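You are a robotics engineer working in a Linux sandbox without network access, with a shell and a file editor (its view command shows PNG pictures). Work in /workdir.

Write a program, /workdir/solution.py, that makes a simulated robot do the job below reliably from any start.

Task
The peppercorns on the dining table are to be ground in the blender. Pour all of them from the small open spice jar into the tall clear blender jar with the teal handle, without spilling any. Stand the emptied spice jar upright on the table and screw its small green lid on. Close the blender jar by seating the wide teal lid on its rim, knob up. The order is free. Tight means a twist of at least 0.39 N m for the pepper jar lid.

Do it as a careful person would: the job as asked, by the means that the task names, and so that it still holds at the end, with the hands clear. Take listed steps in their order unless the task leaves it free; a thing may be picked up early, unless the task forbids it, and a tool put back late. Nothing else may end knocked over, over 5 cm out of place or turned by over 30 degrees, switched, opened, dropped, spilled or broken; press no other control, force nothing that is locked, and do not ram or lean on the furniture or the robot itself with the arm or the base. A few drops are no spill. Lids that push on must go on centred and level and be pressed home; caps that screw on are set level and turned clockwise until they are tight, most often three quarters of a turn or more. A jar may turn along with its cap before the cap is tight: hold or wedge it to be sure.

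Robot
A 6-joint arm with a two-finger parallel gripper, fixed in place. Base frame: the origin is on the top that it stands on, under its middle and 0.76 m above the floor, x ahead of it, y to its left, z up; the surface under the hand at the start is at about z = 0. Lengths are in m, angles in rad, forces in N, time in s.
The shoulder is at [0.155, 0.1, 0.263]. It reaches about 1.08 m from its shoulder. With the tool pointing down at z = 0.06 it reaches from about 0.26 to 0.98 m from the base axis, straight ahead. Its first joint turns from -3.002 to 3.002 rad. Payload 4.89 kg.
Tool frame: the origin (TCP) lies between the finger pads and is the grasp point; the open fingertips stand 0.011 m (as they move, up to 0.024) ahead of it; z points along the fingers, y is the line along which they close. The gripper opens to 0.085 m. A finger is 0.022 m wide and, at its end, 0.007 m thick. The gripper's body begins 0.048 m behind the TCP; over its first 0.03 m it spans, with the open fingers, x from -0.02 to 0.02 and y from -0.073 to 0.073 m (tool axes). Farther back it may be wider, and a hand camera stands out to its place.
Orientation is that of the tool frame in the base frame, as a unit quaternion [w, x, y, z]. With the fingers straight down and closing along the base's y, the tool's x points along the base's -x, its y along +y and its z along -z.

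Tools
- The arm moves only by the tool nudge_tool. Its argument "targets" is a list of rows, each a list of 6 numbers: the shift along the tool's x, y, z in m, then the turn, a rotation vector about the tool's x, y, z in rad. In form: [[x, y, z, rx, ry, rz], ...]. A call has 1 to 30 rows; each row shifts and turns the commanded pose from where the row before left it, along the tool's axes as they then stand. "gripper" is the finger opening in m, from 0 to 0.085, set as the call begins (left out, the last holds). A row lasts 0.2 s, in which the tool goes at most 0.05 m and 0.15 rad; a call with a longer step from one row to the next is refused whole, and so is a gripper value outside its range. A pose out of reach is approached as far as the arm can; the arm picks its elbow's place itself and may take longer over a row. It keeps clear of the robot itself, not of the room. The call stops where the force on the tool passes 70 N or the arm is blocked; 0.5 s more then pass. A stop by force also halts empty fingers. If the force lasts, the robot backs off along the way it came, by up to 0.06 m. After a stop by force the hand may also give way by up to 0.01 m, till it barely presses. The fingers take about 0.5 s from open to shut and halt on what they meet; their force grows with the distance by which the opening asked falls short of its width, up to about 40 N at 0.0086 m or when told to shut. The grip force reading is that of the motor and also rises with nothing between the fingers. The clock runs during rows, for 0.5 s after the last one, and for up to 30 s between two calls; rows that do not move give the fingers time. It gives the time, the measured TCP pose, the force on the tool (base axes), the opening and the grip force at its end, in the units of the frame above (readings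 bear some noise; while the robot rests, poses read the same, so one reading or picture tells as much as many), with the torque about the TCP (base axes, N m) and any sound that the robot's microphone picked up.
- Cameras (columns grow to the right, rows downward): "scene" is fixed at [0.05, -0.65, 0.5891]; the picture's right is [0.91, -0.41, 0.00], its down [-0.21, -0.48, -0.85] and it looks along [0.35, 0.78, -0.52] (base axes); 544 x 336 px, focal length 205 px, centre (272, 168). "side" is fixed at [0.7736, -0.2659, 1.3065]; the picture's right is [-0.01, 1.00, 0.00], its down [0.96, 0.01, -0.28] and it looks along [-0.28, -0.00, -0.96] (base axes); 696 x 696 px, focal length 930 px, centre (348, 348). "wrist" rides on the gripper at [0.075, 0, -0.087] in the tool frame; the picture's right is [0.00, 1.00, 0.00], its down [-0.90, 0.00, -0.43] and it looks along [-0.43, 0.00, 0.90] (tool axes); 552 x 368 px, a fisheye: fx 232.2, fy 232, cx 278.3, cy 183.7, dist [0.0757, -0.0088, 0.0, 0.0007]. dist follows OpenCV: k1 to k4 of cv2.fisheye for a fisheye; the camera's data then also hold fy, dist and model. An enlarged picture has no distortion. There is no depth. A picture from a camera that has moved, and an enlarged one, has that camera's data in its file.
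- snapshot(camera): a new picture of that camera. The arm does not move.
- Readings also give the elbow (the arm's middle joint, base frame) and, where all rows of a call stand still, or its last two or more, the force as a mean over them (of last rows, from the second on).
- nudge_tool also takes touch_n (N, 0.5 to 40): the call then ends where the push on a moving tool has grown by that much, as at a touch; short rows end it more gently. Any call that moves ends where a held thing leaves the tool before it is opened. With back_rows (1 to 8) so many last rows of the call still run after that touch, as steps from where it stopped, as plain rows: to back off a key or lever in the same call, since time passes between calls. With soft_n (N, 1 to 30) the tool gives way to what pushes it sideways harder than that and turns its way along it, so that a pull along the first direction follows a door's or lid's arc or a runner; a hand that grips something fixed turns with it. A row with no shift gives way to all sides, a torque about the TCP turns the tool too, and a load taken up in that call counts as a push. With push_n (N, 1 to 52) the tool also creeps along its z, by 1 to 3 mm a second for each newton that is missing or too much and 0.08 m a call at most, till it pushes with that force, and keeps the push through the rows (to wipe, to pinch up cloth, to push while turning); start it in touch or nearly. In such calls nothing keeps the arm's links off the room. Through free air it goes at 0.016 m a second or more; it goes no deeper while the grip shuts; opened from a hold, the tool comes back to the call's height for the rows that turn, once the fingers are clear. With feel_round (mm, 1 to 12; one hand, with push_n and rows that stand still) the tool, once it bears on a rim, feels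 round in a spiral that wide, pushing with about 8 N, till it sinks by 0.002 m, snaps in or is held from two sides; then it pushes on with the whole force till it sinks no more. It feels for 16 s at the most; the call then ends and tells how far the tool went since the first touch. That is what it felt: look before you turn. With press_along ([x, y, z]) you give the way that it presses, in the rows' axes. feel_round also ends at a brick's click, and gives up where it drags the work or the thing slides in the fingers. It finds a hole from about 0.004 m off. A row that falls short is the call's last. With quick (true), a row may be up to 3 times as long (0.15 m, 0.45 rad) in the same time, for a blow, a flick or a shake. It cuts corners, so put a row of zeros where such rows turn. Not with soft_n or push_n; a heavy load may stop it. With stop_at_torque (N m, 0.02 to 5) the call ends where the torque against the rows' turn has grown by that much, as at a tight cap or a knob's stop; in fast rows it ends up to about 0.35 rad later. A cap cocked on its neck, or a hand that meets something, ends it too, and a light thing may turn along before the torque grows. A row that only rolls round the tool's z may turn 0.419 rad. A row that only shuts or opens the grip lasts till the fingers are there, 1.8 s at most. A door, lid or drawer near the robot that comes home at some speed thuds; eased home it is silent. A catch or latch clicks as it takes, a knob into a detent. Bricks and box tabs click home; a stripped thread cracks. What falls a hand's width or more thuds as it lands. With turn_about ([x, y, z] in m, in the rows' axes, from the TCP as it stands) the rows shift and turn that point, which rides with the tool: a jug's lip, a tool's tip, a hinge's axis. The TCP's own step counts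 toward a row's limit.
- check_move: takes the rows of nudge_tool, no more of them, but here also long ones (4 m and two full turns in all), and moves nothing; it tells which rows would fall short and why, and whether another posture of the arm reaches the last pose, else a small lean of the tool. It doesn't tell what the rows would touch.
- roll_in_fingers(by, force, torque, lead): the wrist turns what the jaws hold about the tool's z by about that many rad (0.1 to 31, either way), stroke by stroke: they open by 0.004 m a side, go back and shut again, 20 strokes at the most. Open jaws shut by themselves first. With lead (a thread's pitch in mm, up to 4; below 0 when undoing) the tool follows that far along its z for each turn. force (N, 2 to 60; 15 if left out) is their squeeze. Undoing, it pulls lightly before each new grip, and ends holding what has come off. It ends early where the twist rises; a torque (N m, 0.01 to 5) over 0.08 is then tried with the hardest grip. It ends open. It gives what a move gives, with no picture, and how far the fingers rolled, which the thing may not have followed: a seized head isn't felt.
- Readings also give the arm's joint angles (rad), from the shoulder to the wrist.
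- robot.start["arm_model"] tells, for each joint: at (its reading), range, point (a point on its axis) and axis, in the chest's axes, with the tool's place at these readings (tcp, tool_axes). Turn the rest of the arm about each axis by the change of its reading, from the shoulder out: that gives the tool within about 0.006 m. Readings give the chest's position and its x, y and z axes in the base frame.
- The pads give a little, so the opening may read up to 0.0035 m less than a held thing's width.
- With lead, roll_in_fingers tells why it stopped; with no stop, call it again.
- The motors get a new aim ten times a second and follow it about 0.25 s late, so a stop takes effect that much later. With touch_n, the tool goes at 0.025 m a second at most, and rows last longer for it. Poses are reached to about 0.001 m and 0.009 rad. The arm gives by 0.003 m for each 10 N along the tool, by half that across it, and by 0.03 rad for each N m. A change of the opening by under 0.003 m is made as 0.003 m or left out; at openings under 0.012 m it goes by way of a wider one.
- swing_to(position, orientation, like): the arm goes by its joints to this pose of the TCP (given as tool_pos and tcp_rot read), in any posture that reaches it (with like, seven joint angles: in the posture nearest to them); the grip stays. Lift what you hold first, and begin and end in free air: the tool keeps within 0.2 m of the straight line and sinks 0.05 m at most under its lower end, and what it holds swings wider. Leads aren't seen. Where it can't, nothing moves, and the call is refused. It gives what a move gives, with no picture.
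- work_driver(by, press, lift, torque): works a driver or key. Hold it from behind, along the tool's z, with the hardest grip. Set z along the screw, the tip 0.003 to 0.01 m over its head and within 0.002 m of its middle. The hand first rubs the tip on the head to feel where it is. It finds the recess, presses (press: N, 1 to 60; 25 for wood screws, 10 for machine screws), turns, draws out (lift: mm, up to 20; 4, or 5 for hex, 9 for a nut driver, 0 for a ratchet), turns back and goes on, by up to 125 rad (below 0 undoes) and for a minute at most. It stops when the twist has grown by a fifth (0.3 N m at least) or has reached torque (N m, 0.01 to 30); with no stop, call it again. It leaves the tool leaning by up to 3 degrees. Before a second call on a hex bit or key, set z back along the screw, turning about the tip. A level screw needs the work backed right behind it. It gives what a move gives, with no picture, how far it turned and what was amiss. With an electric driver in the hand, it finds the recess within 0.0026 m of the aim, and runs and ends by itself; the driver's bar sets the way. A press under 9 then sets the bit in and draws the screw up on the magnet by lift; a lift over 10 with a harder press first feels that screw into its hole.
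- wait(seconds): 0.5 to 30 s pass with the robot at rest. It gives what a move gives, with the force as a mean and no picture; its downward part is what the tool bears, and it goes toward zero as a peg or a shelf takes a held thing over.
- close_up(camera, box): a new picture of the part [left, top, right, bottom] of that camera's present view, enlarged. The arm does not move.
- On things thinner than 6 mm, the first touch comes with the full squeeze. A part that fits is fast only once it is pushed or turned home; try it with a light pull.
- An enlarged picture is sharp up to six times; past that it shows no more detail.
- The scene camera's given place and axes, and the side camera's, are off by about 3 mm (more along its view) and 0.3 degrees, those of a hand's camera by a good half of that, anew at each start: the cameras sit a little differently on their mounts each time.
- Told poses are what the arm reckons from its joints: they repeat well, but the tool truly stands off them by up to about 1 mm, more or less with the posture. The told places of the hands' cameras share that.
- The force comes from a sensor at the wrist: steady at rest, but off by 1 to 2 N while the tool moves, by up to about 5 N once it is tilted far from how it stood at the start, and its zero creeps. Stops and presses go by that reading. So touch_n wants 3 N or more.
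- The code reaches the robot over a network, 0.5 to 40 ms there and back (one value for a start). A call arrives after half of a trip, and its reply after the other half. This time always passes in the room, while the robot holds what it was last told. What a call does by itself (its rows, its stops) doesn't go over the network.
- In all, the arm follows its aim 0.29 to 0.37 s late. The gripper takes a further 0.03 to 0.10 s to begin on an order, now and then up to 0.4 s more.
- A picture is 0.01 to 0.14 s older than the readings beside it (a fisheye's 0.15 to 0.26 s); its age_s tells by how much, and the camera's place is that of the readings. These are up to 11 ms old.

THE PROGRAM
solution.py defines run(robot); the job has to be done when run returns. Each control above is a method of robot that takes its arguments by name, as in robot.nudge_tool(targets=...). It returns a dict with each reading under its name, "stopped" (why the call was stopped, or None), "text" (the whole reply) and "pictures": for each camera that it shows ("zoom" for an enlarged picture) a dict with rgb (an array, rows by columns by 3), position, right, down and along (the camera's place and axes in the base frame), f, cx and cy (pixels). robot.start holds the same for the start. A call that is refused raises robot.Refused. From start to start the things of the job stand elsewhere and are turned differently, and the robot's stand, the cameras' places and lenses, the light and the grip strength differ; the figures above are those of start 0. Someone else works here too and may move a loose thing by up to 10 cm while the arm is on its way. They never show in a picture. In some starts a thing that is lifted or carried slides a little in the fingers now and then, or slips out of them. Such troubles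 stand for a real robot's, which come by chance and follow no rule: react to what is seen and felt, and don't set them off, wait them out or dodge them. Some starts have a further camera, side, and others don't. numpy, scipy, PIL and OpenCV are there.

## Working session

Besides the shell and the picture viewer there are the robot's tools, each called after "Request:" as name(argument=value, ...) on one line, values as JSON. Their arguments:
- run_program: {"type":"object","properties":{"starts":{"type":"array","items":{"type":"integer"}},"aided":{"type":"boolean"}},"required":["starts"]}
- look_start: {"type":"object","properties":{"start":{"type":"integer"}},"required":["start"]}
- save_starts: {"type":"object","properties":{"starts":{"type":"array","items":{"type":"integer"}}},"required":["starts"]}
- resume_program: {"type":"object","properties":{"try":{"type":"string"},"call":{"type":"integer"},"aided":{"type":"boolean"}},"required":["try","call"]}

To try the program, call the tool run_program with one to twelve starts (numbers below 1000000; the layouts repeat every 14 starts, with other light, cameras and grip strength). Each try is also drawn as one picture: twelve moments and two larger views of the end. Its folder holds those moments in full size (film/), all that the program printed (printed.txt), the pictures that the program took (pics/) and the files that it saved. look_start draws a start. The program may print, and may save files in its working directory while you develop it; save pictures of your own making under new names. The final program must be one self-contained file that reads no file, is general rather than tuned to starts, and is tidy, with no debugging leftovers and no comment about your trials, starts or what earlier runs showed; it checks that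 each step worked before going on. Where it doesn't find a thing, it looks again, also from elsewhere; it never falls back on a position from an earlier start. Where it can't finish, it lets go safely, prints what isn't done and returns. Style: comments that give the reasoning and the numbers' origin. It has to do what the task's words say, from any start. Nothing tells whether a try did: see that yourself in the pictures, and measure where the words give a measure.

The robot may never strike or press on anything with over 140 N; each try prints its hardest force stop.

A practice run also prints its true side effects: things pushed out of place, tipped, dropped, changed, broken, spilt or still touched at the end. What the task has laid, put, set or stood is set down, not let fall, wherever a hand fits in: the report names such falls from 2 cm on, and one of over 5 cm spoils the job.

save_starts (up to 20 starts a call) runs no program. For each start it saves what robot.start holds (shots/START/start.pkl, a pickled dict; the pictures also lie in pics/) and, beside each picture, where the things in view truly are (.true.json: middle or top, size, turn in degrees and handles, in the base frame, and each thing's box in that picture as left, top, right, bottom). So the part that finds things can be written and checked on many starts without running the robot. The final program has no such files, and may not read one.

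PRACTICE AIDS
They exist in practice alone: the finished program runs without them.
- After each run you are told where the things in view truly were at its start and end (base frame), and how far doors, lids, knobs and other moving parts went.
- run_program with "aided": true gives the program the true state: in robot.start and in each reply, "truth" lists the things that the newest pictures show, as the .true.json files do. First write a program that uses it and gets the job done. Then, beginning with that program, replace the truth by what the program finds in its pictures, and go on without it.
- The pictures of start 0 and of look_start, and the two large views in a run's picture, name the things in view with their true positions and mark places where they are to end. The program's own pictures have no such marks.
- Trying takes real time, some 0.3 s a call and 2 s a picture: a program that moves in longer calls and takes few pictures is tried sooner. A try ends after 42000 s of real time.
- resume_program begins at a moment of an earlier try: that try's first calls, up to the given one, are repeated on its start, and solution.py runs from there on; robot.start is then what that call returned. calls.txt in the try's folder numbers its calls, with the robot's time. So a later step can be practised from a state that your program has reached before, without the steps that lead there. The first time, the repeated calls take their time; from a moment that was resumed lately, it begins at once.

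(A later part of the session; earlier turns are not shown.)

```bash
cd /workdir && cat mk.sh dev/debug.py dev/lib.py dev/lg.sh dev/slides.py dev/refit.py dev/mont.py; ls runs dev
```

```text
#!/bin/sh
cd /workdir; if [ "$1" = final ]; then cat src/*.py > solution.py; else cat src/*.py dev/debug.py $1 > solution.py; fi; python -m pyflakes solution.py 2>/dev/null; python -c "import ast;ast.parse(open('solution.py').read())"; wc -l solution.py


# ======== dev layer
import time, pickle, traceback, os
np.set_printoptions(precision=4, suppress=True, linewidth=220)
_log = []
def note(*a):
    with open('log.txt', 'a') as f: print('NOTE', *[np.round(x, 4) if isinstance(x, (np.ndarray, float)) else x for x in a], file=f)
def _w(*a):
    with open('log.txt', 'a') as f: print(*a, file=f)
class _Robot:
    def __init__(s, robot):
        s._r = robot; s.start = robot.start; s.Refused = robot.Refused; s.n = 0; s.last = robot.start
    def __getattr__(s, name):
        fn = getattr(s._r, name)
        def call(**kw):
            s.n += 1
            r = fn(**kw)
            k = {a: b for a, b in kw.items() if a != 'targets'}
            if 'targets' in kw: k['n'] = len(kw['targets'])
            if name in ('snapshot', 'close_up'):
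                _w(s.n, name, k)
                s.pic = list(r['pictures'].values())[-1] if name == 'close_up' else r['pictures'][kw['camera']]
                if r.get('truth'): _w('   TRUTH', [(t['name'], t.get('centre', t.get('top')), t.get('tilt')) for t in r['truth'] if 'pepper' in t['name'] or 'blender' in t['name']])
            else:
                _w(s.n, 't=%.1f' % r['clock'], name, k, 'p', r['tool_pos'], 'F', r['wrist_force'], 'T', r['ft_torque'], 'w', r['gripper_width'], 'q', np.round(r['joint angles'], 2), r.get('stopped') or '',
                   *[l for l in r['text'].split('\n') if 'reach' in l or 'sound' in l or 'heard' in l or 'short' in l], *[f'{a}={r[a]}' for a in r if a not in _KNOWN])
            s.last = r
            return r
        return call
_KNOWN = {'clock', 'tool_pos', 'tcp_rot', 'wrist_force', 'ft_torque', 'gripper_width', 'grasp_force', 'joint angles', 'mean force', 'stopped', 'text', 'pictures', 'elbow', 'chest position', 'chest axes', 'truth'}
_fit = fit_outline
def fit_outline(picture, shape, point, *a, **k):
    f = _fit(picture, shape, point, *a, **k)
    _w('   FIT', shape.name, 'guess', point, '->', f.point, 'tilt %.1f' % np.degrees(np.arccos(min(1, f.R[2, 2]))), 'share %.2f' % f.share)
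    im = picture.rgb.astype(np.uint8)[:, :, ::-1].copy()
    for r, z in shape.outline:
        for u, v in picture.project(f.point + circle(r, z, 40) @ f.R.T): cv2.circle(im, (int(u), int(v)), 1, (0, 0, 255), -1)
    cv2.imwrite('f%03d.jpg' % _rob.n, im)
    pickle.dump((_rob.pic, tuple(shape), point, a, k), open('f%03d.pkl' % _rob.n, 'wb'))
    return f
_pep = peppercorns_in
def peppercorns_in(picture, foot):
    r = _pep(picture, foot); _w('NOTE pepper', r); pickle.dump((_rob.pic, foot), open('pep%03d.pkl' % _rob.n, 'wb')); return r
_start_on = Hand.start_on
def _so(self, options, purpose, but=(), opening=None):
    c = _start_on(self, options, purpose, but, opening)
    g = [self.gap(o.path, but, opening) for o in options]
    _w('NOTE chose', purpose, c, 'gap %.3f' % [x for x, o in zip(g, options) if o.choice is c][0], 'feasible', sum(x > ENOUGH for x in g), 'of', len(g)); return c
Hand.start_on = _so
_init = Trouble.__init__
def _ti(self, *a): _w('NOTE TROUBLE', *a); Exception.__init__(self, *a)
Trouble.__init__ = _ti
_run = run
def run(robot):
    global _rob
    _rob = _Robot(robot); t = time.time()
    try: _run(_rob)
    except Exception:
        _w(traceback.format_exc()); print(traceback.format_exc()[-600:])
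    _w('NOTE end calls', _rob.n, 'real', int(time.time() - t))
import glob,pickle,sys
src=''.join(open(f).read() for f in sorted(glob.glob('/workdir/src/*.py')))
exec(compile(src,'src','exec'),globals())
np.set_printoptions(precision=4,suppress=True,linewidth=200)
def load(f): return Picture(pickle.load(open(f,'rb')))
def truth(d): return pickle.load(open(d+'/truth.pkl','rb'))
#!/bin/sh
# lg.sh run from to : compact log between call numbers
awk -v a=$2 -v b=$3 '/^[0-9]+ /{n=$1} n>=a && n<=b' /workdir/runs/$1/log.txt | grep -vE "close_up|snapshot| wait " | sed -E "s/nudge_tool //; s/ q \[[^]]*\]//; s/joints allow.*//; s/; the commanded.*//; s/the force on the tool changed.*/TOUCH/; s/np.float64//g; s/([0-9]\.[0-9]{4})[0-9]+/\1/g; s/ +/ /g" | cut -c1-210
import re,sys,numpy as np
for d in sys.argv[1:]:
    out=[];t='0'
    for l in open(d+'/log.txt'):
        m=re.match(r'\d+ t=([\d.]+)',l)
        if m: t=m.group(1)
        if 'left the tool' in l and m: out.append(f'OUT@{t}')
        m=re.search(r'FIT (.*) guess \[(.*)\] -> \[(.*)\] tilt ([\d.]+) share ([\d.]+)',l)
        if m:
            g,f=(np.array(m.group(i).split(),float) for i in (2,3))
            if g[2]>0.01 and float(m.group(4))>0 or g[2]>0.01 and float(m.group(5))<0.45: out.append('%s@%d:%+.1f/%s'%(m.group(1)[0],float(t),(f-g)[2]*1000,m.group(4))+('(%s)'%m.group(5) if float(m.group(5))<0.6 else ''))
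    print(d.split('/')[-1],' '.join(out[:26]))
from lib import *
import json,re,os,time
names={'spice jar':'pepper jar','green lid':'pepper jar lid','blender jar':'blender jar rim','teal lid':'blender lid'}
want=sys.argv[1]
for d in sys.argv[2:]:
    s=int(d.split('start')[1])%14
    tr={}
    for f in glob.glob(f'/workdir/shots/{s}/pics/*.true.json')+glob.glob(f'/workdir/shots/{s}/*.true.json'):
        j=json.load(open(f)); j=j if isinstance(j,list) else j.get('things',j)
        for t in j: tr[t['name']]=t
    out=[]
    for f in sorted(glob.glob(d+'/f*.pkl'))[:int(os.environ.get('N',60))]:
        pic,sh,pt,a,k=pickle.load(open(f,'rb')); sh=Shape(*sh)
        if sh.name!=want: continue
        P=Picture(pic); fit=fit_outline(P,sh,pt,*a,**k)
        ref=pt
        if abs(pt[2])<1e-6 and sh==BLENDER: ref=np.array(tr['blender jar rim']['top'])*[1,1,0]
        cam='w' if np.linalg.norm(P.position-[0.05,-0.65,0.59])>0.25 else 's'
        if P.position[2]>1: cam='S'
        out.append('%s%s %.2f(%d,%d,%d)%s'%(f[-7:-4],cam,fit.share,*np.round((fit.point-ref)*1000),' t%.1f'%np.degrees(np.arccos(min(1,fit.R[2,2]))) if k else ''))
    print(d[-7:],' | '.join(out[:14]))
import sys,cv2,numpy as np
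# mont.py out cols height files...
out=sys.argv[1]; cols=int(sys.argv[2]); H=int(sys.argv[3]); ims=[]
for f in sys.argv[4:]:
    im=cv2.imread(f)
    if im is None: print('missing',f); continue
    im=cv2.resize(im,(int(im.shape[1]*H/im.shape[0]),H),interpolation=cv2.INTER_AREA if H<im.shape[0] else cv2.INTER_CUBIC)
    lab='/'.join(f.split('/')[-2:])[-34:]
    cv2.putText(im,lab,(3,14),0,0.45,(0,0,0),3); cv2.putText(im,lab,(3,14),0,0.45,(0,255,255),1)
    ims.append(im)
rows=[np.hstack(ims[i:i+cols]) for i in range(0,len(ims),cols)]
W=max(r.shape[1] for r in rows)
cv2.imwrite(out,np.vstack([np.pad(r,((0,0),(0,W-r.shape[1]),(0,0))) for r in rows]),[1,88])
dev:
base.py
cal1.py
cal2.py
debug.py
e1.py
e2.py
e3.py
e4.py
e5.py
lg.sh
lib.py
mont.py
plate.py
refit.py
short.sh
slides.py
t1.py
t2.py
t3.py
test_kin.py

runs:
002_start0
003_start0
003_start12
004_start2
005_start2
006_start2
007_start1
007_start10
007_start11
007_start12
007_start13
007_start3
007_start4
007_start5
007_start6
007_start7
007_start8
007_start9
008_start2
009_start14
009_start15
009_start17
009_start18
009_start24
009_start26
```

View /workdir/start0/pics/000_scene.png

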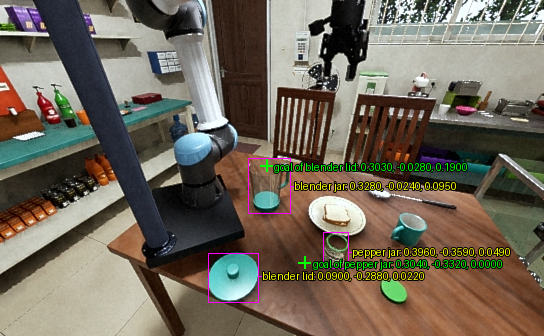

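```bash
cd /workdir && ls runs/009_start24 | head -60; dev/lg.sh 009_start24 0 400 | head -150
```

```text
calls.txt
f004.jpg
f004.pkl
f005.jpg
f005.pkl
f006.jpg
f006.pkl
f007.jpg
f007.pkl
f011.jpg
f011.pkl
f014.jpg
f014.pkl
f018.jpg
f018.pkl
f021.jpg
f021.pkl
f022.jpg
f022.pkl
f023.jpg
f023.pkl
f031.jpg
f031.pkl
f038.jpg
f038.pkl
f043.jpg
f043.pkl
f046.jpg
f046.pkl
f050.jpg
f050.pkl
f053.jpg
f053.pkl
f054.jpg
f054.pkl
f055.jpg
f055.pkl
f065.jpg
f065.pkl
f068.jpg
f068.pkl
f078.jpg
f078.pkl
f081.jpg
f081.pkl
f085.jpg
f085.pkl
f089.jpg
f089.pkl
f093.jpg
f093.pkl
f097.jpg
f097.pkl
f101.jpg
f101.pkl
film
film.png
log.txt
pep039.pkl
pics
 FIT teal lid guess [ 0.146 -0.296 0. ] -> [ 0.1453 -0.298 -0.0005] tilt 0.0 share 0.91
 FIT green lid guess [ 0.482 -0.506 0. ] -> [ 0.4819 -0.5062 0.0032] tilt 0.0 share 0.91
 FIT spice jar guess [ 0.395 -0.371 0. ] -> [ 0.3974 -0.3663 0.0039] tilt 0.0 share 1.00
 FIT blender jar guess [ 0.299 -0.053 0. ] -> [ 0.2991 -0.0533 -0.0003] tilt 0.0 share 0.92
8 t=2.8 {'gripper': 0.085, 'n': 3} p [0.5811, 0.0306, 0.4845] F [0.0, -0.4, 0.0] T [0.05, 0.01, 0.0] w 0.0853 
9 t=6.1 {'n': 13} p [0.4688, -0.3651, 0.0977] F [-4.5, 2.8, -0.2] T [-0.19, -0.33, 0.43] w 0.0853 
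NOTE chose take the spice jar ((3.1415), (0.5235)) gap 0.028 feasible 11 of 24
 FIT spice jar guess [ 0.3974 -0.3663 0. ] -> [ 0.3959 -0.3696 -0.0018] tilt 0.0 share 1.00
12 t=9.1 {'n': 6} p [0.3985, -0.3705, 0.0578] F [-4.3, 2.5, -0.2] T [-0.15, -0.32, 0.39] w 0.0853 
 FIT spice jar guess [ 0.3959 -0.3696 0. ] -> [ 0.3958 -0.3695 -0.0021] tilt 0.0 share 1.00
15 t=11.7 {'gripper': 0.0, 'n': 3} p [0.3988, -0.3703, 0.0581] F [-4.3, 2.4, -0.7] T [-0.16, -0.23, 0.37] w 0.0655 
16 t=13.6 {'n': 6} p [0.3985, -0.3703, 0.1704] F [-4.3, 2.6, -1.4] T [-0.18, -0.26, 0.38] w 0.0655 
 FIT spice jar guess [ 0.3959 -0.3703 0.1124] -> [ 0.3956 -0.3697 0.1098] tilt 0.4 share 1.00
19 t=18.6 {'n': 14} p [0.315, -0.0945, 0.3001] F [-4.0, 1.1, -1.8] T [-0.12, -0.19, 0.45] w 0.0655 
NOTE chose pour ((3.6651), 1) gap 0.009 feasible 19 of 48
 FIT blender jar guess [ 0.2991 -0.0533 0. ] -> [ 0.3001 -0.0524 -0.0031] tilt 0.0 share 0.39
 FIT blender jar guess [ 0.2991 -0.0533 0. ] -> [ 0.2987 -0.0542 0.0005] tilt 0.0 share 0.92
 FIT spice jar guess [ 0.3122 -0.096 0.2397] -> [ 0.3123 -0.0964 0.2397] tilt 0.2 share 1.00
24 t=21.1 {'n': 1} p [0.3151, -0.0948, 0.3006] F [-3.9, 1.8, -1.5] T [-0.16, -0.21, 0.53] w 0.0655 
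25 t=27.8 {'n': 30} p [0.2985, -0.0964, 0.3003] F [-6.2, 2.6, -3.1] T [-0.18, 0.16, 0.9] w 0.0655 
26 t=31.1 {'n': 13} p [0.293, -0.0635, 0.3001] F [-6.3, 2.8, -3.2] T [-0.17, 0.28, 0.93] w 0.0655 
28 t=38.2 {'n': 22} p [0.3153, -0.0948, 0.3004] F [-4.3, 1.5, -1.8] T [-0.17, -0.17, 0.52] w 0.0655 
29 t=42.7 {'n': 17} p [0.399, -0.3729, 0.1108] F [-4.3, 2.6, -0.1] T [-0.19, -0.4, 0.24] w 0.0655 
NOTE chose set down the spice jar (array([ 0.398, -0.371, 0. ]), (2.8797)) gap 0.020 feasible 43 of 96
 FIT spice jar guess [ 0.3956 -0.372 0.0505] -> [ 0.3959 -0.3716 0.0507] tilt 0.2 share 1.00
32 t=45.3 {'n': 3} p [0.401, -0.3725, 0.0718] F [-4.4, 2.7, -0.4] T [-0.18, -0.36, 0.27] w 0.0655 
33 t=47.3 {'touch_n': 4, 'n': 11} p [0.4011, -0.3726, 0.0582] F [-4.6, 3.0, 1.4] T [-0.2, -0.42, 0.27] w 0.0655 stopped in row 7: TOUCH
34 t=48.8 {'gripper': 0.085, 'n': 3} p [0.4011, -0.3726, 0.0582] F [-4.1, 3.0, 0.5] T [-0.23, -0.39, 0.31] w 0.0848 
35 t=50.5 {'n': 5} p [0.4681, -0.3906, 0.0979] F [-4.9, 2.9, -0.1] T [-0.2, -0.38, 0.26] w 0.0848 
36 t=53.0 {'n': 9} p [0.4513, -0.4238, 0.1704] F [0.4, 0.2, -0.1] T [-0.03, 0.07, -0.02] w 0.0848 
NOTE chose look into the spice jar None gap 0.022 feasible 23 of 24
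 FIT spice jar guess [ 0.398 -0.371 0. ] -> [ 0.3986 -0.3728 -0.0011] tilt 0.0 share 1.00
NOTE pepper (0.0319, 0.2202)
40 t=55.7 {'gripper': 0.079, 'n': 3} p [0.4512, -0.4239, 0.1704] F [0.0, 0.1, -0.4] T [-0.02, 0.01, -0.02] w 0.0788 
41 t=57.0 {'n': 3} p [0.4817, -0.5069, 0.1009] F [-0.8, 0.0, -0.1] T [-0.01, -0.11, 0.0] w 0.0788 
NOTE chose take the green lid ((2.6179), 1.5707) gap 0.027 feasible 23 of 24
 FIT green lid guess [ 0.4819 -0.5062 0. ] -> [ 0.4827 -0.5105 0.0001] tilt 0.0 share 1.00
44 t=59.8 {'n': 5} p [0.4829, -0.5099, 0.0204] F [0.0, 0.2, 0.4] T [-0.04, -0.01, 0.0] w 0.0788 
 FIT green lid guess [ 0.4827 -0.5105 0. ] -> [ 0.4824 -0.5104 0.0001] tilt 0.0 share 0.99
47 t=62.4 {'gripper': 0.0, 'n': 3} p [0.4828, -0.5101, 0.0203] F [0.3, -0.1, 0.0] T [-0.01, 0.05, 0.0] w 0.0625 
48 t=64.3 {'n': 6} p [0.4828, -0.51, 0.1324] F [-0.5, -0.3, -0.4] T [0.05, -0.06, -0.02] w 0.0625 
 FIT green lid guess [ 0.4828 -0.51 0.1114] -> [ 0.4835 -0.5102 0.1114] tilt 0.8 share 0.93
51 t=69.0 {'n': 14} p [0.4334, -0.3124, 0.1364] F [0.3, 0.1, 0.1] T [-0.01, 0.05, 0.01] w 0.0625 
NOTE chose screw on the green lid 4.1887 gap 0.036 feasible 4 of 24
 FIT spice jar guess [ 0.3986 -0.3728 0. ] -> [ 0.3978 -0.3689 -0.0001] tilt 0.0 share 1.00
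 FIT green lid guess [ 0.4333 -0.3119 0.1151] -> [ 0.4331 -0.3119 0.1144] tilt 0.6 share 0.93
 FIT spice jar guess [ 0.3978 -0.3689 0. ] -> [ 0.3978 -0.3689 -0.0002] tilt 0.0 share 1.00
56 t=71.9 {'n': 5} p [0.3978, -0.3705, 0.1244] F [0.2, 0.1, 0.0] T [-0.02, 0.04, 0.01] w 0.0625 
57 t=74.6 {'touch_n': 4, 'n': 11} p [0.3982, -0.3693, 0.1103] F [0.3, -0.4, 0.8] T [-0.03, 0.03, 0.0] w 0.0625 stopped in row 11: TOUCH
NOTE tap True [ 0.2169 -0.1645 -9.3444] [ 0.3 -0.4 0.8] [-0.03 0.03 0. ]
58 t=76.1 {'push_n': 18, 'n': 4} p [0.3987, -0.3713, 0.1095] F [-2.9, -2.7, 16.2] T [-0.02, 0.17, 0.01] w 0.0625 
59 t=85.6 {'push_n': 18, 'stop_at_torque': 0.15, 'turn_about': [-0.0005, 0.0004, 0.0218], 'n': 30} p [0.398, -0.3687, 0.1068] F [-0.3, 3.5, 16.6] T [0.11, 0.11, 0.08] w 0.0625 
60 t=87.5 {'push_n': 18, 'stop_at_torque': 0.15, 'turn_about': [-0.0005, 0.0004, 0.0218], 'n': 6} p [0.3992, -0.3694, 0.1062] F [0.0, 2.0, 17.6] T [0.09, -0.13, 0.18] w 0.0625 
NOTE run down False 4.978 [ 0. 2. 17.6] [ 0.09 -0.13 0.18]
61 t=89.8 {'gripper': 0.079, 'n': 3} p [0.3992, -0.3694, 0.1062] F [0.0, -0.2, -0.1] T [0.02, 0.02, 0.0] w 0.0795 
62 t=91.5 {'n': 5} p [0.3974, -0.3678, 0.1799] F [0.1, -0.8, -0.3] T [0.11, 0.01, -0.02] w 0.0795 
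63 t=92.5 {'n': 1} p [0.3974, -0.3686, 0.1737] F [-0.4, 0.6, 0.4] T [-0.09, -0.03, 0.0] w 0.0795 
NOTE chose tighten the green lid 2.3561 gap 0.036 feasible 11 of 24
 FIT closed spice jar guess [ 0.3978 -0.3689 0. ] -> [ 0.3991 -0.3695 -0.0014] tilt 0.0 share 1.00
66 t=99.0 {'n': 23} p [0.3994, -0.3697, 0.1749] F [-0.1, -0.2, 0.0] T [0.03, 0.0, -0.01] w 0.0795 
 FIT closed spice jar guess [ 0.3991 -0.3695 0. ] -> [ 0.4031 -0.3731 -0.0014] tilt 0.0 share 1.00
NOTE looks [ 0.3991 -0.3695 0. ] [ 0.4031 -0.3731 -0.0014]
69 t=101.4 {'gripper': 0.04, 'n': 3} p [0.4006, -0.371, 0.1324] F [0.3, -0.2, 0.2] T [0.03, 0.05, 0.0] w 0.0395 
70 t=103.0 {'touch_n': 4, 'n': 6} p [0.4007, -0.371, 0.1243] F [-0.2, -0.2, 1.1] T [0.03, -0.01, 0.01] w 0.0395 stopped in row 5: TOUCH
NOTE touch [ 0.4007 -0.371 0.1243] [-0.2 -0.2 1.1] [ 0.03 -0.01 0.01]
71 t=106.0 {'push_n': 52, 'n': 8} p [0.401, -0.372, 0.1176] F [-5.2, 7.7, 35.6] T [0.22, 0.06, 0.01] w 0.0605 
NOTE pressed [ 0.401 -0.372 0.1176] [-5.2 7.7 35.6] [0.22 0.06 0.01]
72 t=111.1 {'push_n': 52, 'stop_at_torque': 0.47, 'n': 30} p [0.4036, -0.3772, 0.0794] F [1.0, 2.8, 15.6] T [0.15, 0.03, -0.08] w 0.088 stopped in row 12: the torque grew by the amount asked
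NOTE tighten True 1.101 [ 1. 2.8 15.6] [ 0.15 0.03 -0.08] 0.088
73 t=112.9 {'n': 2} p [0.4037, -0.377, 0.1101] F [1.9, 2.6, 11.4] T [0.07, -0.01, -0.01] w 0.072 
74 t=114.5 {'gripper': 0.079, 'n': 1} p [0.4035, -0.3773, 0.1343] F [-0.1, -0.2, 0.0] T [0.02, -0.01, -0.02] w 0.0788 
75 t=116.1 {'gripper': 0.06, 'n': 3} p [0.4034, -0.3772, 0.1342] F [0.1, -0.3, 0.0] T [0.04, 0.02, -0.02] w 0.06 
76 t=120.3 {'n': 17} p [0.1981, -0.2971, 0.1109] F [-2.2, 1.1, 0.3] T [-0.13, -0.29, 0.15] w 0.06 
NOTE chose take the teal lid ((3.1415), (0.9599)) gap 0.020 feasible 5 of 72
 FIT teal lid guess [ 0.1453 -0.298 0. ] -> [ 0.1479 -0.2975 -0.0025] tilt 0.0 share 0.89
79 t=123.1 {'n': 5} p [0.1547, -0.2984, 0.0456] F [-2.0, 1.3, 0.2] T [-0.14, -0.25, 0.15] w 0.06 
 FIT teal lid guess [ 0.1479 -0.2975 0. ] -> [ 0.148 -0.2972 -0.002 ] tilt 0.0 share 0.68
82 t=125.7 {'gripper': 0.0, 'n': 3} p [0.1547, -0.2983, 0.0457] F [-1.9, 1.6, 0.7] T [-0.17, -0.31, 0.17] w 0.0352 
83 t=127.6 {'n': 6} p [0.1553, -0.2978, 0.1582] F [-1.9, 1.2, -0.7] T [-0.14, -0.24, 0.13] w 0.0352 
 FIT teal lid guess [ 0.1488 -0.2981 0.1123] -> [ 0.1488 -0.2981 0.1123] tilt 65.8 share 0.00
NOTE TROUBLE the teal lid does not sit in the fingers as it was taken
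86 t=129.8 {'n': 2} p [0.155, -0.2979, 0.1878] F [-2.1, 1.3, -0.5] T [-0.16, -0.26, 0.13] w 0.0352 
87 t=134.2 {'n': 17} p [0.4871, -0.5067, 0.0943] F [-2.3, 0.7, -0.6] T [-0.08, -0.27, 0.2] w 0.0352 
NOTE chose set down the teal lid (array([ 0.482, -0.509, 0. ]), (3.6651)) gap 0.020 feasible 90 of 96
 FIT teal lid guess [ 0.4807 -0.51 0.0485] -> [ 0.4807 -0.51 0.0485] tilt 66.0 share 0.00
NOTE TROUBLE the teal lid does not sit in the fingers as it was taken
90 t=136.4 {'n': 2} p [0.4873, -0.507, 0.1238] F [-2.2, 0.9, -1.1] T [-0.12, -0.2, 0.17] w 0.0352 
91 t=137.6 {'n': 1} p [0.4878, -0.5052, 0.0961] F [-1.7, 0.5, 0.0] T [-0.03, -0.25, 0.16] w 0.0352 
NOTE chose set down the teal lid (array([ 0.482, -0.509, 0. ]), (3.6651)) gap 0.020 feasible 90 of 96
 FIT teal lid guess [ 0.4819 -0.5085 0.0503] -> [ 0.4819 -0.5085 0.0503] tilt 66.9 share 0.00
NOTE TROUBLE the teal lid does not sit in the fingers as it was taken
94 t=139.9 {'n': 2} p [0.4878, -0.5053, 0.1263] F [-1.8, 0.9, -1.2] T [-0.13, -0.17, 0.17] w 0.0352 
95 t=141.2 {'n': 2} p [0.4878, -0.5055, 0.0959] F [-2.3, 0.7, -0.6] T [-0.07, -0.26, 0.2] w 0.0352 
NOTE chose set down the teal lid (array([ 0.482, -0.509, 0. ]), (3.6651)) gap 0.020 feasible 90 of 96
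 FIT teal lid guess [ 0.4819 -0.5093 0.0501] -> [ 0.4819 -0.5093 0.0501] tilt 69.8 share 0.00
NOTE TROUBLE the teal lid does not sit in the fingers as it was taken
98 t=143.6 {'n': 2} p [0.4884, -0.5055, 0.126] F [-2.2, 0.7, -0.9] T [-0.09, -0.23, 0.19] w 0.0352 
99 t=145.0 {'n': 2} p [0.4874, -0.5056, 0.0957] F [-2.5, 0.9, 0.0] T [-0.07, -0.33, 0.22] w 0.0352 
NOTE chose set down the teal lid (array([ 0.482, -0.509, 0. ]), (3.6651)) gap 0.020 feasible 90 of 96
 FIT teal lid guess [ 0.4816 -0.5089 0.0498] -> [ 0.4913 -0.5025 0.0386] tilt 68.9 share 0.17
NOTE TROUBLE the teal lid does not sit in the fingers as it was taken
102 t=151.6 {'n': 23} p [0.3798, -0.2208, 0.4794] F [-1.6, 1.1, 0.1] T [-0.17, -0.27, -0.02] w 0.0352 
NOTE end calls 102 real 338
```

```bash
cd /workdir && for r in 008_start2 009_start14 009_start15 009_start17 009_start18 009_start24 009_start26; do echo == $r; dev/lg.sh $r 0 400 | grep -E "NOTE (touch|pressed|tighten|run down|tap|looks)|push_n': 52" | cut -c1-200; done; python dev/mont.py tmp/a.jpg 3 330 runs/009_start24/f081.jpg runs/009_start24/f085.jpg runs/009_start24/f089.jpg
```

```text
== 008_start2
NOTE tap True [-0.168 -0.6752 -0.8685] [ 0.3 -0.9 0.9] [0.13 0.04 0.01]
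NOTE tap True [-0.1303 -0.1459 -9.364 ] [0. 0.4 0.4] [-0.03 0.02 0.02]
NOTE run down True 4.531 [-0.1 -0.2 1.7] [0.04 0.01 0.02]
NOTE looks [ 0.4286 -0.3442 0. ] [ 0.4288 -0.3452 -0.0039]
NOTE touch [ 0.429 -0.3444 0.1238] [0.2 0. 0.7] [-0.01 0.02 0.02]
73 t=102.8 {'push_n': 52, 'n': 8} p [0.4294, -0.3464, 0.1233] F [-9.1, 7.7, 53.7] T [0.65, 0.05, 0.05] w 0.0396 
NOTE pressed [ 0.4294 -0.3464 0.1233] [-9.1 7.7 53.7] [0.65 0.05 0.05]
74 t=105.0 {'push_n': 52, 'stop_at_torque': 0.47, 'n': 30} p [0.432, -0.3483, 0.1239] F [0.6, -0.2, 5.6] T [-0.07, 0.07, -0.01] w 0.0381 stopped in row 5: the torque grew by the amount asked
NOTE tighten True 0.407 [ 0.6 -0.2 5.6] [-0.07 0.07 -0.01] 0.0381
== 009_start14
NOTE tap True [-0.0587 0.4556 0.57 ] [-0.1 -0.3 0.6] [0.02 0. 0.01]
NOTE tap True [-0.2182 0.079 0.6671] [0. 0. 1.] [-0.02 0.02 0.01]
NOTE tap True [-0.3873 -0.3593 0.3859] [0.2 0.2 0.6] [-0.06 0.03 0.01]
NOTE tap True [0.3243 0.0918 0.5795] [-0.1 -0.2 0.5] [0. 0.01 0.01]
NOTE tap True [ 0.2899 -0.1225 -0.0157] [ 0. -0.1 0.7] [ 0.01 -0.01 0.02]
NOTE tap True [ 0.7933 0.2437 -0.3682] [ 0.4 -0.2 0.9] [0.03 0.05 0.01]
NOTE tap True [ 0.0396 -0.3834 0.0771] [ 0. -0.2 0.3] [0.03 0. 0.01]
NOTE tap True [ 0.1489 -0.3282 -0.0559] [ 0.2 -0.2 0.7] [0.03 0.03 0.01]
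NOTE tap True [ 0.025 0.5013 -0.1089] [-0.2 0. 1.2] [ 0.02 -0.04 0.02]
NOTE tap True [ 0.893 -0.4304 -0.0812] [ 0.5 -0.4 0.5] [0.04 0.05 0. ]
NOTE tap True [-0.6067 -0.3988 -0.2083] [ 0.4 -0.1 0.7] [0.02 0.06 0.01]
NOTE tap True [0.293 0.4696 0.0188] [-0.1 -0.1 1. ] [ 0.02 -0.03 0.01]
NOTE tap True [-0.7201 -0.2918 1.5026] [0. 0.3 1. ] [-0.04 0.02 0. ]
NOTE tap True [-0.0453 0.3447 1.375 ] [0.2 0.1 0.6] [-0.01 0.04 0.01]
NOTE tap True [-0.0258 -0.3939 1.4624] [ 0.2 -0.1 0.9] [0. 0.03 0.01]
NOTE tap True [-0.3423 -0.6564 1.1752] [ 0. -0.2 0.4] [-0.01 0.03 0.01]
NOTE tap True [-0.5172 -0.5908 0.1771] [ 0.3 -0.1 0.3] [0.02 0.03 0.01]
NOTE tap True [0.1828 0.5092 0.0771] [ 0.4 -0.3 0.3] [0.03 0.06 0.01]
NOTE tap True [0.232 0.282 0.0627] [ 0.7 -0.1 1.1] [0. 0.1 0. ]
NOTE tap True [-0.2287 -0.1071 0.0791] [ 0.5 -0.2 1. ] [0.03 0.09 0.01]
NOTE tap True [ 0.1734 -0.3256 -0.4356] [0.5 0. 0.2] [-0.01 0.06 0. ]
NOTE tap True [-0.0878 -0.0915 -0.752 ] [ 0.3 -0.2 0.6] [0.01 0.05 0.02]
NOTE tap True [ 0.503 0.1959 -0.5546] [ 0.5 -0.3 0.7] [0.03 0.07 0.02]
NOTE tap True [-0.2626 -0.6427 -0.7318] [ 0. -0.2 0.6] [0.04 0.05 0.01]
NOTE tap True [ 0.2241 -0.0619 -1.2548] [ 0.5 -0.3 1.1] [0.06 0.06 0.01]
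NOTE tap True [-0.2063 -0.6644 -1.2545] [ 0. -0.4 0.9] [ 0.06 -0.01 0.01]
NOTE tap True [ 0.2241 0.3381 -1.3548] [0.4 0.2 0.8] [-0.02 0.05 0.01]
NOTE tap True [-0.1759 -0.3619 -1.2548] [ 0.9 -0.2 0.7] [0.03 0.11 0. ]
NOTE tap True [ 0.222 -0.0041 0.2899] [0.4 0. 1. ] [0. 0.05 0.01]
NOTE tap True [-0.078 0.1959 0.1899] [0.7 0.3 0.7] [-0.05 0.09 0. ]
NOTE tap True [0.322 0.1959 0.1899] [0.5 0. 1. ] [0. 0.05 0. ]
NOTE tap True [0.2042 0.0975 0.5249] [0.6 0.1 0.6] [-0.01 0.1 0. ]
NOTE tap True [ 0.2002 -0.2251 0.0013] [ 0.4 -0.2 1.6] [0.03 0.06 0.01]
NOTE tap True [-0.0855 0.0791 -0.0174] [-0.1 0.3 1.4] [-0.03 -0.01 0.01]
NOTE tap True [-0.0076 -0.0193 -0.4023] [0.3 0. 0.9] [0.01 0.05 0.02]
NOTE tap True [-0.1849 0.2249 -0.2989] [0.9 0.2 1. ] [-0.03 0.14 0. ]
NOTE tap True [ 0.6081 0.2188 -1.2285] [0.7 0.2 0.5] [-0.03 0.08 0. ]
NOTE tap True [-0.6675 -0.5642 -1.6288] [0.7 0.3 0.6] [-0.04 0.1 0. ]
NOTE tap True [ 0.5081 0.3188 -1.4285] [0.5 0.3 0.4] [-0.03 0.05 0.01]
NOTE tap True [ 0.2913 -0.0443 -1.4249] [ 0.5 -0.1 1.1] [0.01 0.06 0. ]
NOTE tap True [ 0.112 0.5615 -0.365 ] [ 0.8 -0.1 0.9] [0.01 0.11 0. ]
NOTE tap True [ 0.7687 0.0203 -0.1621] [0. 0. 0.7] [ 0. -0.01 0.01]
NOTE tap True [ 0.0834 -0.4064 -0.6809] [0.3 0.6 0.8] [-0.08 0.05 0.01]
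NOTE tap True [ 0.0796 -0.2669 -0.2626] [0.7 0.1 1.2] [0. 0.09 0.01]
NOTE tap True [-0.2186 0.0766 0.5804] [0.4 0.5 1.1] [-0.04 0.06 0.01]
NOTE tap True [0.0701 0.4231 0.4585] [ 0.6 -0.1 1.2] [0.01 0.06 0.01]
NOTE tap True [-0.002 -0.708 0.5798] [0.3 0.4 1.1] [-0.04 0.05 0.01]
NOTE tap True [ 0.5526 -0.1251 0.3744] [0.4 0.1 0.6] [-0.01 0.04 0. ]
== 009_start15
NOTE tap True [ 0.5042 0.9421 -8.8865] [-0.6 -0.1 -0.2] [-0.04 -0.1 0.01]
NOTE run down False 4.974 [-2.5 2.2 18.9] [ 0.09 -0.12 0.15]
NOTE looks [ 0.4056 -0.4328 0. ] [ 0.4063 -0.4315 0.0019]
NOTE touch [ 0.4061 -0.4317 0.1245] [-0.9 0.4 -0.1] [-0.05 -0.12 0.01]
71 t=102.9 {'push_n': 52, 'n': 8} p [0.406, -0.4332, 0.123] F [-8.1, 8.9, 51.7] T [0.57, -0.05, 0.03] w 0.0432 
NOTE pressed [ 0.406 -0.4332 0.123 ] [-8.1 8.9 51.7] [ 0.57 -0.05 0.03]
72 t=105.5 {'push_n': 52, 'stop_at_torque': 0.47, 'n': 30} p [0.4089, -0.4361, 0.1244] F [-1.1, 1.6, 8.4] T [-0.02, -0.02, -0.04] w 0.0381 stopped in row 5: the torque grew by the amount asked
NOTE tighten True 0.422 [-1.1 1.6 8.4] [-0.02 -0.02 -0.04] 0.0381
== 009_start17
NOTE tap True [ 0.1109 -0.5182 -9.2489] [-0.2 -0.3 0.2] [0.06 0.01 0. ]
NOTE run down False 4.981 [-0.2 0.8 18.1] [0.15 0.09 0.18]
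NOTE looks [ 0.4197 -0.4309 0. ] [ 0.4194 -0.4354 -0.0022]
NOTE touch [ 0.4203 -0.4334 0.1249] [0.1 0. 0.5] [0.05 0.04 0.01]
72 t=109.2 {'push_n': 52, 'n': 8} p [0.4208, -0.4344, 0.1215] F [-5.2, 8.6, 54.9] T [0.47, 0.21, 0.03] w 0.0488 
NOTE pressed [ 0.4208 -0.4344 0.1215] [-5.2 8.6 54.9] [0.47 0.21 0.03]
73 t=111.8 {'push_n': 52, 'stop_at_torque': 0.47, 'n': 30} p [0.4225, -0.4364, 0.1242] F [-1.1, 1.3, 6.7] T [0.11, 0.11, -0.03] w 0.0394 stopped in row 6: the torque grew by the amount asked
NOTE tighten True 0.457 [-1.1 1.3 6.7] [ 0.11 0.11 -0.03] 0.0394
== 009_start18
NOTE tap True [ 0.307 0.2504 -8.9847] [0.4 0.2 1. ] [0.04 0.05 0.01]
NOTE run down False 4.981 [ 1.3 0.6 19.1] [-0.19 0.17 0.11]
NOTE looks [ 0.427 -0.3702 0. ] [ 0.4306 -0.3711 0.0001]
NOTE touch [ 0.4285 -0.3701 0.1246] [ 0.6 -0.2 0.9] [0.09 0.09 0.01]
71 t=103.7 {'push_n': 52, 'n': 8} p [0.4289, -0.3713, 0.1228] F [-6.1, 8.3, 50.8] T [0.3, 0.13, -0.01] w 0.0437 
NOTE pressed [ 0.4289 -0.3713 0.1228] [-6.1 8.3 50.8] [ 0.3 0.13 -0.01]
72 t=105.5 {'push_n': 52, 'stop_at_torque': 0.47, 'n': 30} p [0.4313, -0.3726, 0.124] F [0.0, 0.6, 4.1] T [0.08, 0.08, 0.0] w 0.0391 stopped in row 5: the torque grew by the amount asked
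NOTE tighten True 0.334 [0. 0.6 4.1] [0.08 0.08 0. ] 0.0391
== 009_start24
NOTE tap True [ 0.2169 -0.1645 -9.3444] [ 0.3 -0.4 0.8] [-0.03 0.03 0. ]
NOTE run down False 4.978 [ 0. 2. 17.6] [ 0.09 -0.13 0.18]
NOTE looks [ 0.3991 -0.3695 0. ] [ 0.4031 -0.3731 -0.0014]
NOTE touch [ 0.4007 -0.371 0.1243] [-0.2 -0.2 1.1] [ 0.03 -0.01 0.01]
71 t=106.0 {'push_n': 52, 'n': 8} p [0.401, -0.372, 0.1176] F [-5.2, 7.7, 35.6] T [0.22, 0.06, 0.01] w 0.0605 
NOTE pressed [ 0.401 -0.372 0.1176] [-5.2 7.7 35.6] [0.22 0.06 0.01]
72 t=111.1 {'push_n': 52, 'stop_at_torque': 0.47, 'n': 30} p [0.4036, -0.3772, 0.0794] F [1.0, 2.8, 15.6] T [0.15, 0.03, -0.08] w 0.088 stopped in row 12: the torque grew by the amount asked
NOTE tighten True 1.101 [ 1. 2.8 15.6] [ 0.15 0.03 -0.08] 0.088
== 009_start26
NOTE tap True [ 0.125 -0.3334 -9.088 ] [ 0.2 -0.5 0.7] [0.05 0.04 0. ]
NOTE run down True 4.765 [-0.1 0. -0.3] [ 0.04 -0.01 -0.01]
NOTE looks [ 0.3765 -0.3495 0. ] [ 0.3758 -0.3486 -0.0031]
NOTE touch [ 0.3755 -0.3492 0.124 ] [ 0.3 -0.1 0.7] [ 0. 0.03 -0.01]
111 t=108.7 {'push_n': 52, 'n': 8} p [0.3762, -0.3504, 0.1219] F [-6.6, 9.7, 53.4] T [0.42, 0.06, 0.04] w 0.0449 
NOTE pressed [ 0.3762 -0.3504 0.1219] [-6.6 9.7 53.4] [0.42 0.06 0.04]
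112 t=116.2 {'push_n': 52, 'stop_at_torque': 0.47, 'n': 30} p [0.3798, -0.3547, 0.1241] F [0.5, 0.5, 8.0] T [0.22, 0.05, 0.0] w 0.0376 stopped in row 23: the torque grew by the amount asked
NOTE tighten True 2.168 [0.5 0.5 8. ] [0.22 0.05 0. ] 0.0376
```

View /workdir/tmp/a.jpg

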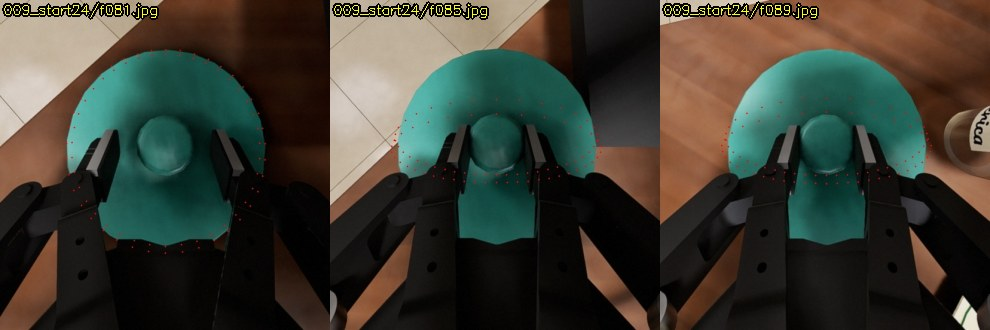

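```bash
cd /workdir && sed -n 60,76p runs/009_start24/calls.txt | cut -c1-200; ls runs/009_start24/ | grep -v '^f'; cat runs/009_start24/printed.txt | tail -20; for f in dev/e3.py dev/e4.py dev/e5.py; do echo "--- $f"; cat $f | cut -c1-220 | head -60; done
```

```text
60 87.5 s nudge_tool
61 89.8 s nudge_tool
62 91.5 s nudge_tool
63 92.5 s nudge_tool
64 93.7 s wait
65 93.7 s close_up
66 99.0 s nudge_tool
67 100.0 s wait
68 100.0 s close_up
69 101.4 s nudge_tool
70 103.0 s nudge_tool
71 106.0 s nudge_tool
72 111.1 s nudge_tool
73 112.9 s nudge_tool
74 114.5 s nudge_tool
75 116.1 s nudge_tool
76 120.3 s nudge_tool
calls.txt
log.txt
pep039.pkl
pics
printed.txt
solution.py
Trouble: the teal lid does not sit in the fingers as it was taken.
Trouble: the teal lid does not sit in the fingers as it was taken.
Trouble: the teal lid does not sit in the fingers as it was taken.
Trouble: the teal lid does not sit in the fingers as it was taken.
Trouble: the teal lid does not sit in the fingers as it was taken.
--- dev/e3.py
def fix(a,p,R,n=2):
    for i in range(n):
        if np.linalg.norm(a.p-p)>0.0004 or np.linalg.norm(Rot.from_matrix(a.R@R.T).as_rotvec())>0.004: a.go(p,R)
def run(robot):
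    a=A(robot); a.pics=robot.start['pictures']
    bl=np.array(a.truth('blender jar rim')['top']); jar=np.array(a.truth('pepper jar')['centre']); lid=np.array(a.truth('blender lid')['centre'])
    R=down(-0.8)
    a.go([0.33,-0.2,0.25],R); a.go([0.33,-0.2,0.04],R)
    for w in (0.085,0.075,0.062,0.045,0.033):
        a.call('nudge_tool',targets=[[0]*6]*2,gripper=w)
        a.go([0.33,-0.2,0.0],R,v=0.002,touch_n=3); print('TIP',w,a.p,a.r['wrist_force']); a.go([0.33,-0.2,0.028],R)
    a.go([0.33,-0.2,0.22],R,gripper=0.085)
    a.go([0.48,-0.48,0.22],R); a.snap('s'); cap=np.array(a.truth('pepper jar lid')['centre']); print(a.truth('pepper jar lid'))
    g=np.array([cap[0],cap[1],0.021])
    a.go(g+[0,0,0.05],R); fix(a,g+[0,0,0.05],R); a.go(g,R,v=0.01); fix(a,g,R)
    a.call('nudge_tool',targets=[[0]*6]*4,gripper=0.0); a.snap('capheld'); print(a.truth('pepper jar lid'))
    a.go(g+[0,0,0.13],R); a.snap('capup'); print(a.truth('pepper jar lid'))
    R=down(1.6)
    t=np.array([jar[0],jar[1],0.098+0.021+0.01])
    a.go(t+[0,0,0.02],R); a.go(t,R); fix(a,t,R); a.snap('over'); print(a.truth('pepper jar lid')); a.zoom('overz','scene',jar+[0,0,0.04],0.08)
    a.go(t-[0,0,0.03],R,v=0.002,touch_n=4); a.snap('touch'); print(a.truth('pepper jar lid'),a.truth('pepper jar'))
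    a.zoom('touchz','scene',jar+[0,0,0.04],0.08)
    a.call('nudge_tool',targets=[[0]*6]*5,push_n=20)
    for i in range(14):
        a.call('nudge_tool',targets=[[0,0,0,0,0,0.1]]*4,push_n=40,stop_at_torque=0.6)
        st=a.r['stopped']; a.snap('turn%d'%i); print(a.truth('pepper jar lid'),a.truth('pepper jar'))
        if st: break
    a.zoom('endz','scene',jar+[0,0,0.04],0.08)
    a.call('wait',seconds=0.5)
    a.call('nudge_tool',targets=[[0]*6]*3,gripper=0.085)
    a.go(a.p+[0,0,0.15],a.R); a.snap('done'); print(a.truth('pepper jar lid'),a.truth('pepper jar'))
    # blender lid
    R=down(-0.6)
    g=np.array([lid[0],lid[1],0.049])
    a.go(g+[0,0,0.2],R,gripper=0.06); a.go(g,R,v=0.03); fix(a,g,R)
    a.call('nudge_tool',targets=[[0]*6]*4,gripper=0.0)
    a.go(g+[0,0,0.22],R); a.snap('lidup'); print(a.truth('blender lid'))
    a.go([0.25,-0.4,0.45],R); a.zoom('lidz','scene',a.p-[0,0,0.03],0.1)
    a.go([0.25,-0.4,0.45],R@rv([0.8,0,0]));a.zoom('lidz2','scene',a.p-[0,0,0.03],0.1)
    a.go([0.25,-0.4,0.45],R@rv([0,0.9,0]));a.zoom('lidz3','scene',a.p-[0,0,0.03],0.1)
    t=np.array([bl[0],bl[1],0.19+0.049+0.02]); a.go(t+[0,0,0.03],R); a.go(t,R); fix(a,t,R); a.zoom('lidover','scene',bl,0.12)
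    a.go(t-[0,0,0.05],R,v=0.002,touch_n=4); a.snap('lidtouch'); print(a.truth('blender lid'),a.truth('blender jar'))
    for f in (8,20,40):
        a.call('nudge_tool',targets=[[0]*6]*6,push_n=f);  a.snap('lidtouch'); print(a.truth('blender lid'),a.truth('blender jar'))
    a.call('nudge_tool',targets=[[0]*6]*3,gripper=0.06)
    a.go(a.p+[0,0,0.12],a.R); a.snap('liddone'); print(a.truth('blender lid')); a.zoom('liddonez','scene',bl,0.12)
--- dev/e4.py
def st(a):
    a.r['truth']=a.robot.snapshot(camera='wrist')['truth']
    c,j=a.truth('pepper jar lid'),a.truth('pepper jar')
    print('   CAP',c and (c['centre'],c['yaw'],c['tilt'],c['foot_top_z']),'JAR',j['centre'],j['yaw'],j['tilt'],'rel',c and (c['yaw']-j['yaw'])%360)
def run(robot):
    a=A(robot); a.pics=robot.start['pictures']
    bl=np.array(a.truth('blender jar rim')['top']); jar=np.array(a.truth('pepper jar')['centre']); lid=np.array(a.truth('blender lid')['centre'])
    R=down(-0.6)
    g=np.array([lid[0],lid[1],0.049])
    a.go(g+[0,0,0.2],R,gripper=0.06); a.go(g,R,v=0.03)
    a.call('nudge_tool',targets=[[0]*6]*4,gripper=0.0)
    a.go(g+[0,0,0.22],R); a.snap('lidup'); print(a.truth('blender lid'))
    a.go([0.25,-0.4,0.45],R)
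    a.go([0.25,-0.4,0.45],rv([-0.9,0.5,0])@R);a.zoom('lidz2','scene',a.p-[0,0,0.0],0.12)
    t=np.array([bl[0],bl[1],0.19+0.049+0.02]); a.go(t+[0,0,0.03],R); a.go(t,R); a.zoom('lidover','scene',bl,0.12)
    a.go(t-[0,0,0.05],R,v=0.002,touch_n=4); a.snap('lidtouch'); print(a.truth('blender lid'),a.truth('blender jar'))
    for f in (8,20,35):
        a.call('nudge_tool',targets=[[0]*6]*6,push_n=f);  a.snap('lidtouch'); print(a.truth('blender lid'),a.truth('blender jar'))
    a.call('nudge_tool',targets=[[0]*6]*3,gripper=0.06)
    a.go(a.p+[0,0,0.12],a.R); a.snap('liddone'); print(a.truth('blender lid')); a.zoom('liddonez','scene',bl,0.12)
    R=down(-0.8)
    a.go([0.48,-0.48,0.3],R,gripper=0.085);a.go([0.48,-0.48,0.2],R); a.snap('s'); cap=np.array(a.truth('pepper jar lid')['centre']); print(a.truth('pepper jar lid'))
    g=np.array([cap[0],cap[1],0.0205])
    a.go(g+[0,0,0.05],R); a.go(g,R,v=0.01)
    a.call('nudge_tool',targets=[[0]*6]*4,gripper=0.0)
    a.go(g+[0,0,0.13],R); 
    a.go([0.3,-0.45,0.4],R); a.go([0.3,-0.45,0.4],rv([-1.1,0.9,0])@R); a.zoom('capunder','scene',a.p,0.05); a.go([0.3,-0.45,0.4],R)
    R=down(1.2)
    a.go([jar[0],jar[1],0.16],R)
    for off in ([0.002,0],[0,0.001],[-0.002,0.002],[0,0]):
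        st(a); c=np.array(a.truth('pepper jar lid')['centre']); j=np.array(a.truth('pepper jar')['centre'])
        t=a.p+j-c+[*off,0]; t[2]=0.125
        a.go(t,R); a.go(t-[0,0,0.02],R,v=0.002,touch_n=3); st(a)
        a.call('nudge_tool',targets=[[0]*6]*3,push_n=8,feel_round=5); st(a)
        if off!=[0,0]:
            a.go([a.p[0],a.p[1],0.126],a.R,v=0.004); st(a)
    a.call('nudge_tool',targets=[[0,0,0,0,0,0.15]]*30,push_n=15,stop_at_torque=0.15); st(a)
    a.call('nudge_tool',targets=[[0]*6]*3,gripper=0.085); st(a)
    j=np.array(a.truth('pepper jar')['centre'])
    a.go([a.p[0],a.p[1],0.14],a.R); a.go([a.p[0],a.p[1],0.14],rv([0,0,1.5])@a.R); a.go([j[0],j[1],0.135],a.R,gripper=0.042)
    a.go([j[0],j[1],0.11],a.R,v=0.002,touch_n=4)
    for f,tq in ((30,0.3),(50,0.4),(52,0.5),(52,0.6),(52,0.7)):
        a.call('nudge_tool',targets=[[0]*6]*8,push_n=f)
        a.call('nudge_tool',targets=[[0,0,0,0,0,0.02]]*15,push_n=f,stop_at_torque=tq); st(a)
        a.call('wait',seconds=3)
    a.zoom('tipz','scene',jar+[0,0,0.04],0.08)
    a.go(a.p+[0,0,0.1],a.R); st(a)
--- dev/e5.py
def run(robot):
    a=A(robot); a.pics=robot.start['pictures']
    def T(n): return a.truth(n)
    def still(): a.r=robot.wait(seconds=0.5)
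    a.go([0.40,-0.24,0.5],down(-0.8)); still(); a.snap('survey'); tr={t['name']:t for t in a.r['truth']}
    a.snap('scene','scene'); tr.update({t['name']:t for t in a.r['truth']})
    bl=np.array(tr['blender jar rim']['top']); jar=np.array(tr['pepper jar']['centre']); lid=np.array(tr['blender lid']['centre'])
    a.zoom('sv_jar','wrist',jar+[0,0,0.03],0.08); a.zoom('sv_lid','wrist',lid,0.11); a.zoom('sv_bl','wrist',bl*[1,1,0],0.1); a.zoom('sc_bl','scene',bl*[1,1,0],0.09)
    a.go([0.52,-0.47,0.28],down(-0.8)); still(); a.snap('capview'); tr.update({t['name']:t for t in a.r['truth']})
    cap=np.array(tr['pepper jar lid']['centre'])
    for nm,p,zs in (('cap',cap,(0.15,0.15,0.13)),('jar',jar,(0.14,0.14,0.2))):
        for i,(yaw,off) in enumerate(((-2.3,0.07),(0.8,0.07),(-0.8,0.0))):
            R=down(yaw); 
            if i==1: a.go(a.p+[0,0,0.03],down(-0.8))
            a.go(np.array([p[0],p[1],zs[i]])-off*R[:,0],R); still(); a.zoom(f'{nm}_{i}','wrist',[p[0],p[1],0.008 if nm=='cap' else 0.083],0.048)
        a.go(a.p+[0,0,0.05],down(-0.8))
    a.go([0.45,-0.3,0.33],down(-0.8))
    for i,d in enumerate((0.28,0.2,0.12,0.05)):
        u=np.array([0.35,-0.94,0]); R=down(1.92)
        R=down(np.arctan2(-u[1],-u[0]))
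        p=bl*[1,1,0]+u*(d-0.075)+[0,0,0.3]
        if np.hypot(p[0]-0.06,p[1])<0.33: p[0]=0.06+np.sqrt(max(0.33**2-p[1]**2,0))
        if i==0: a.go(p,down(0.5))
        a.go(p,down(1.5)); still(); a.zoom(f'bl_{i}','wrist',bl*[1,1,0],0.09)
        if i==0: a.snap('blview'); a.zoom('lid_0','wrist',lid,0.1)
    tr.update({t['name']:t for t in a.r['truth']})
    pickle.dump(tr,open('truth.pkl','wb'))
```

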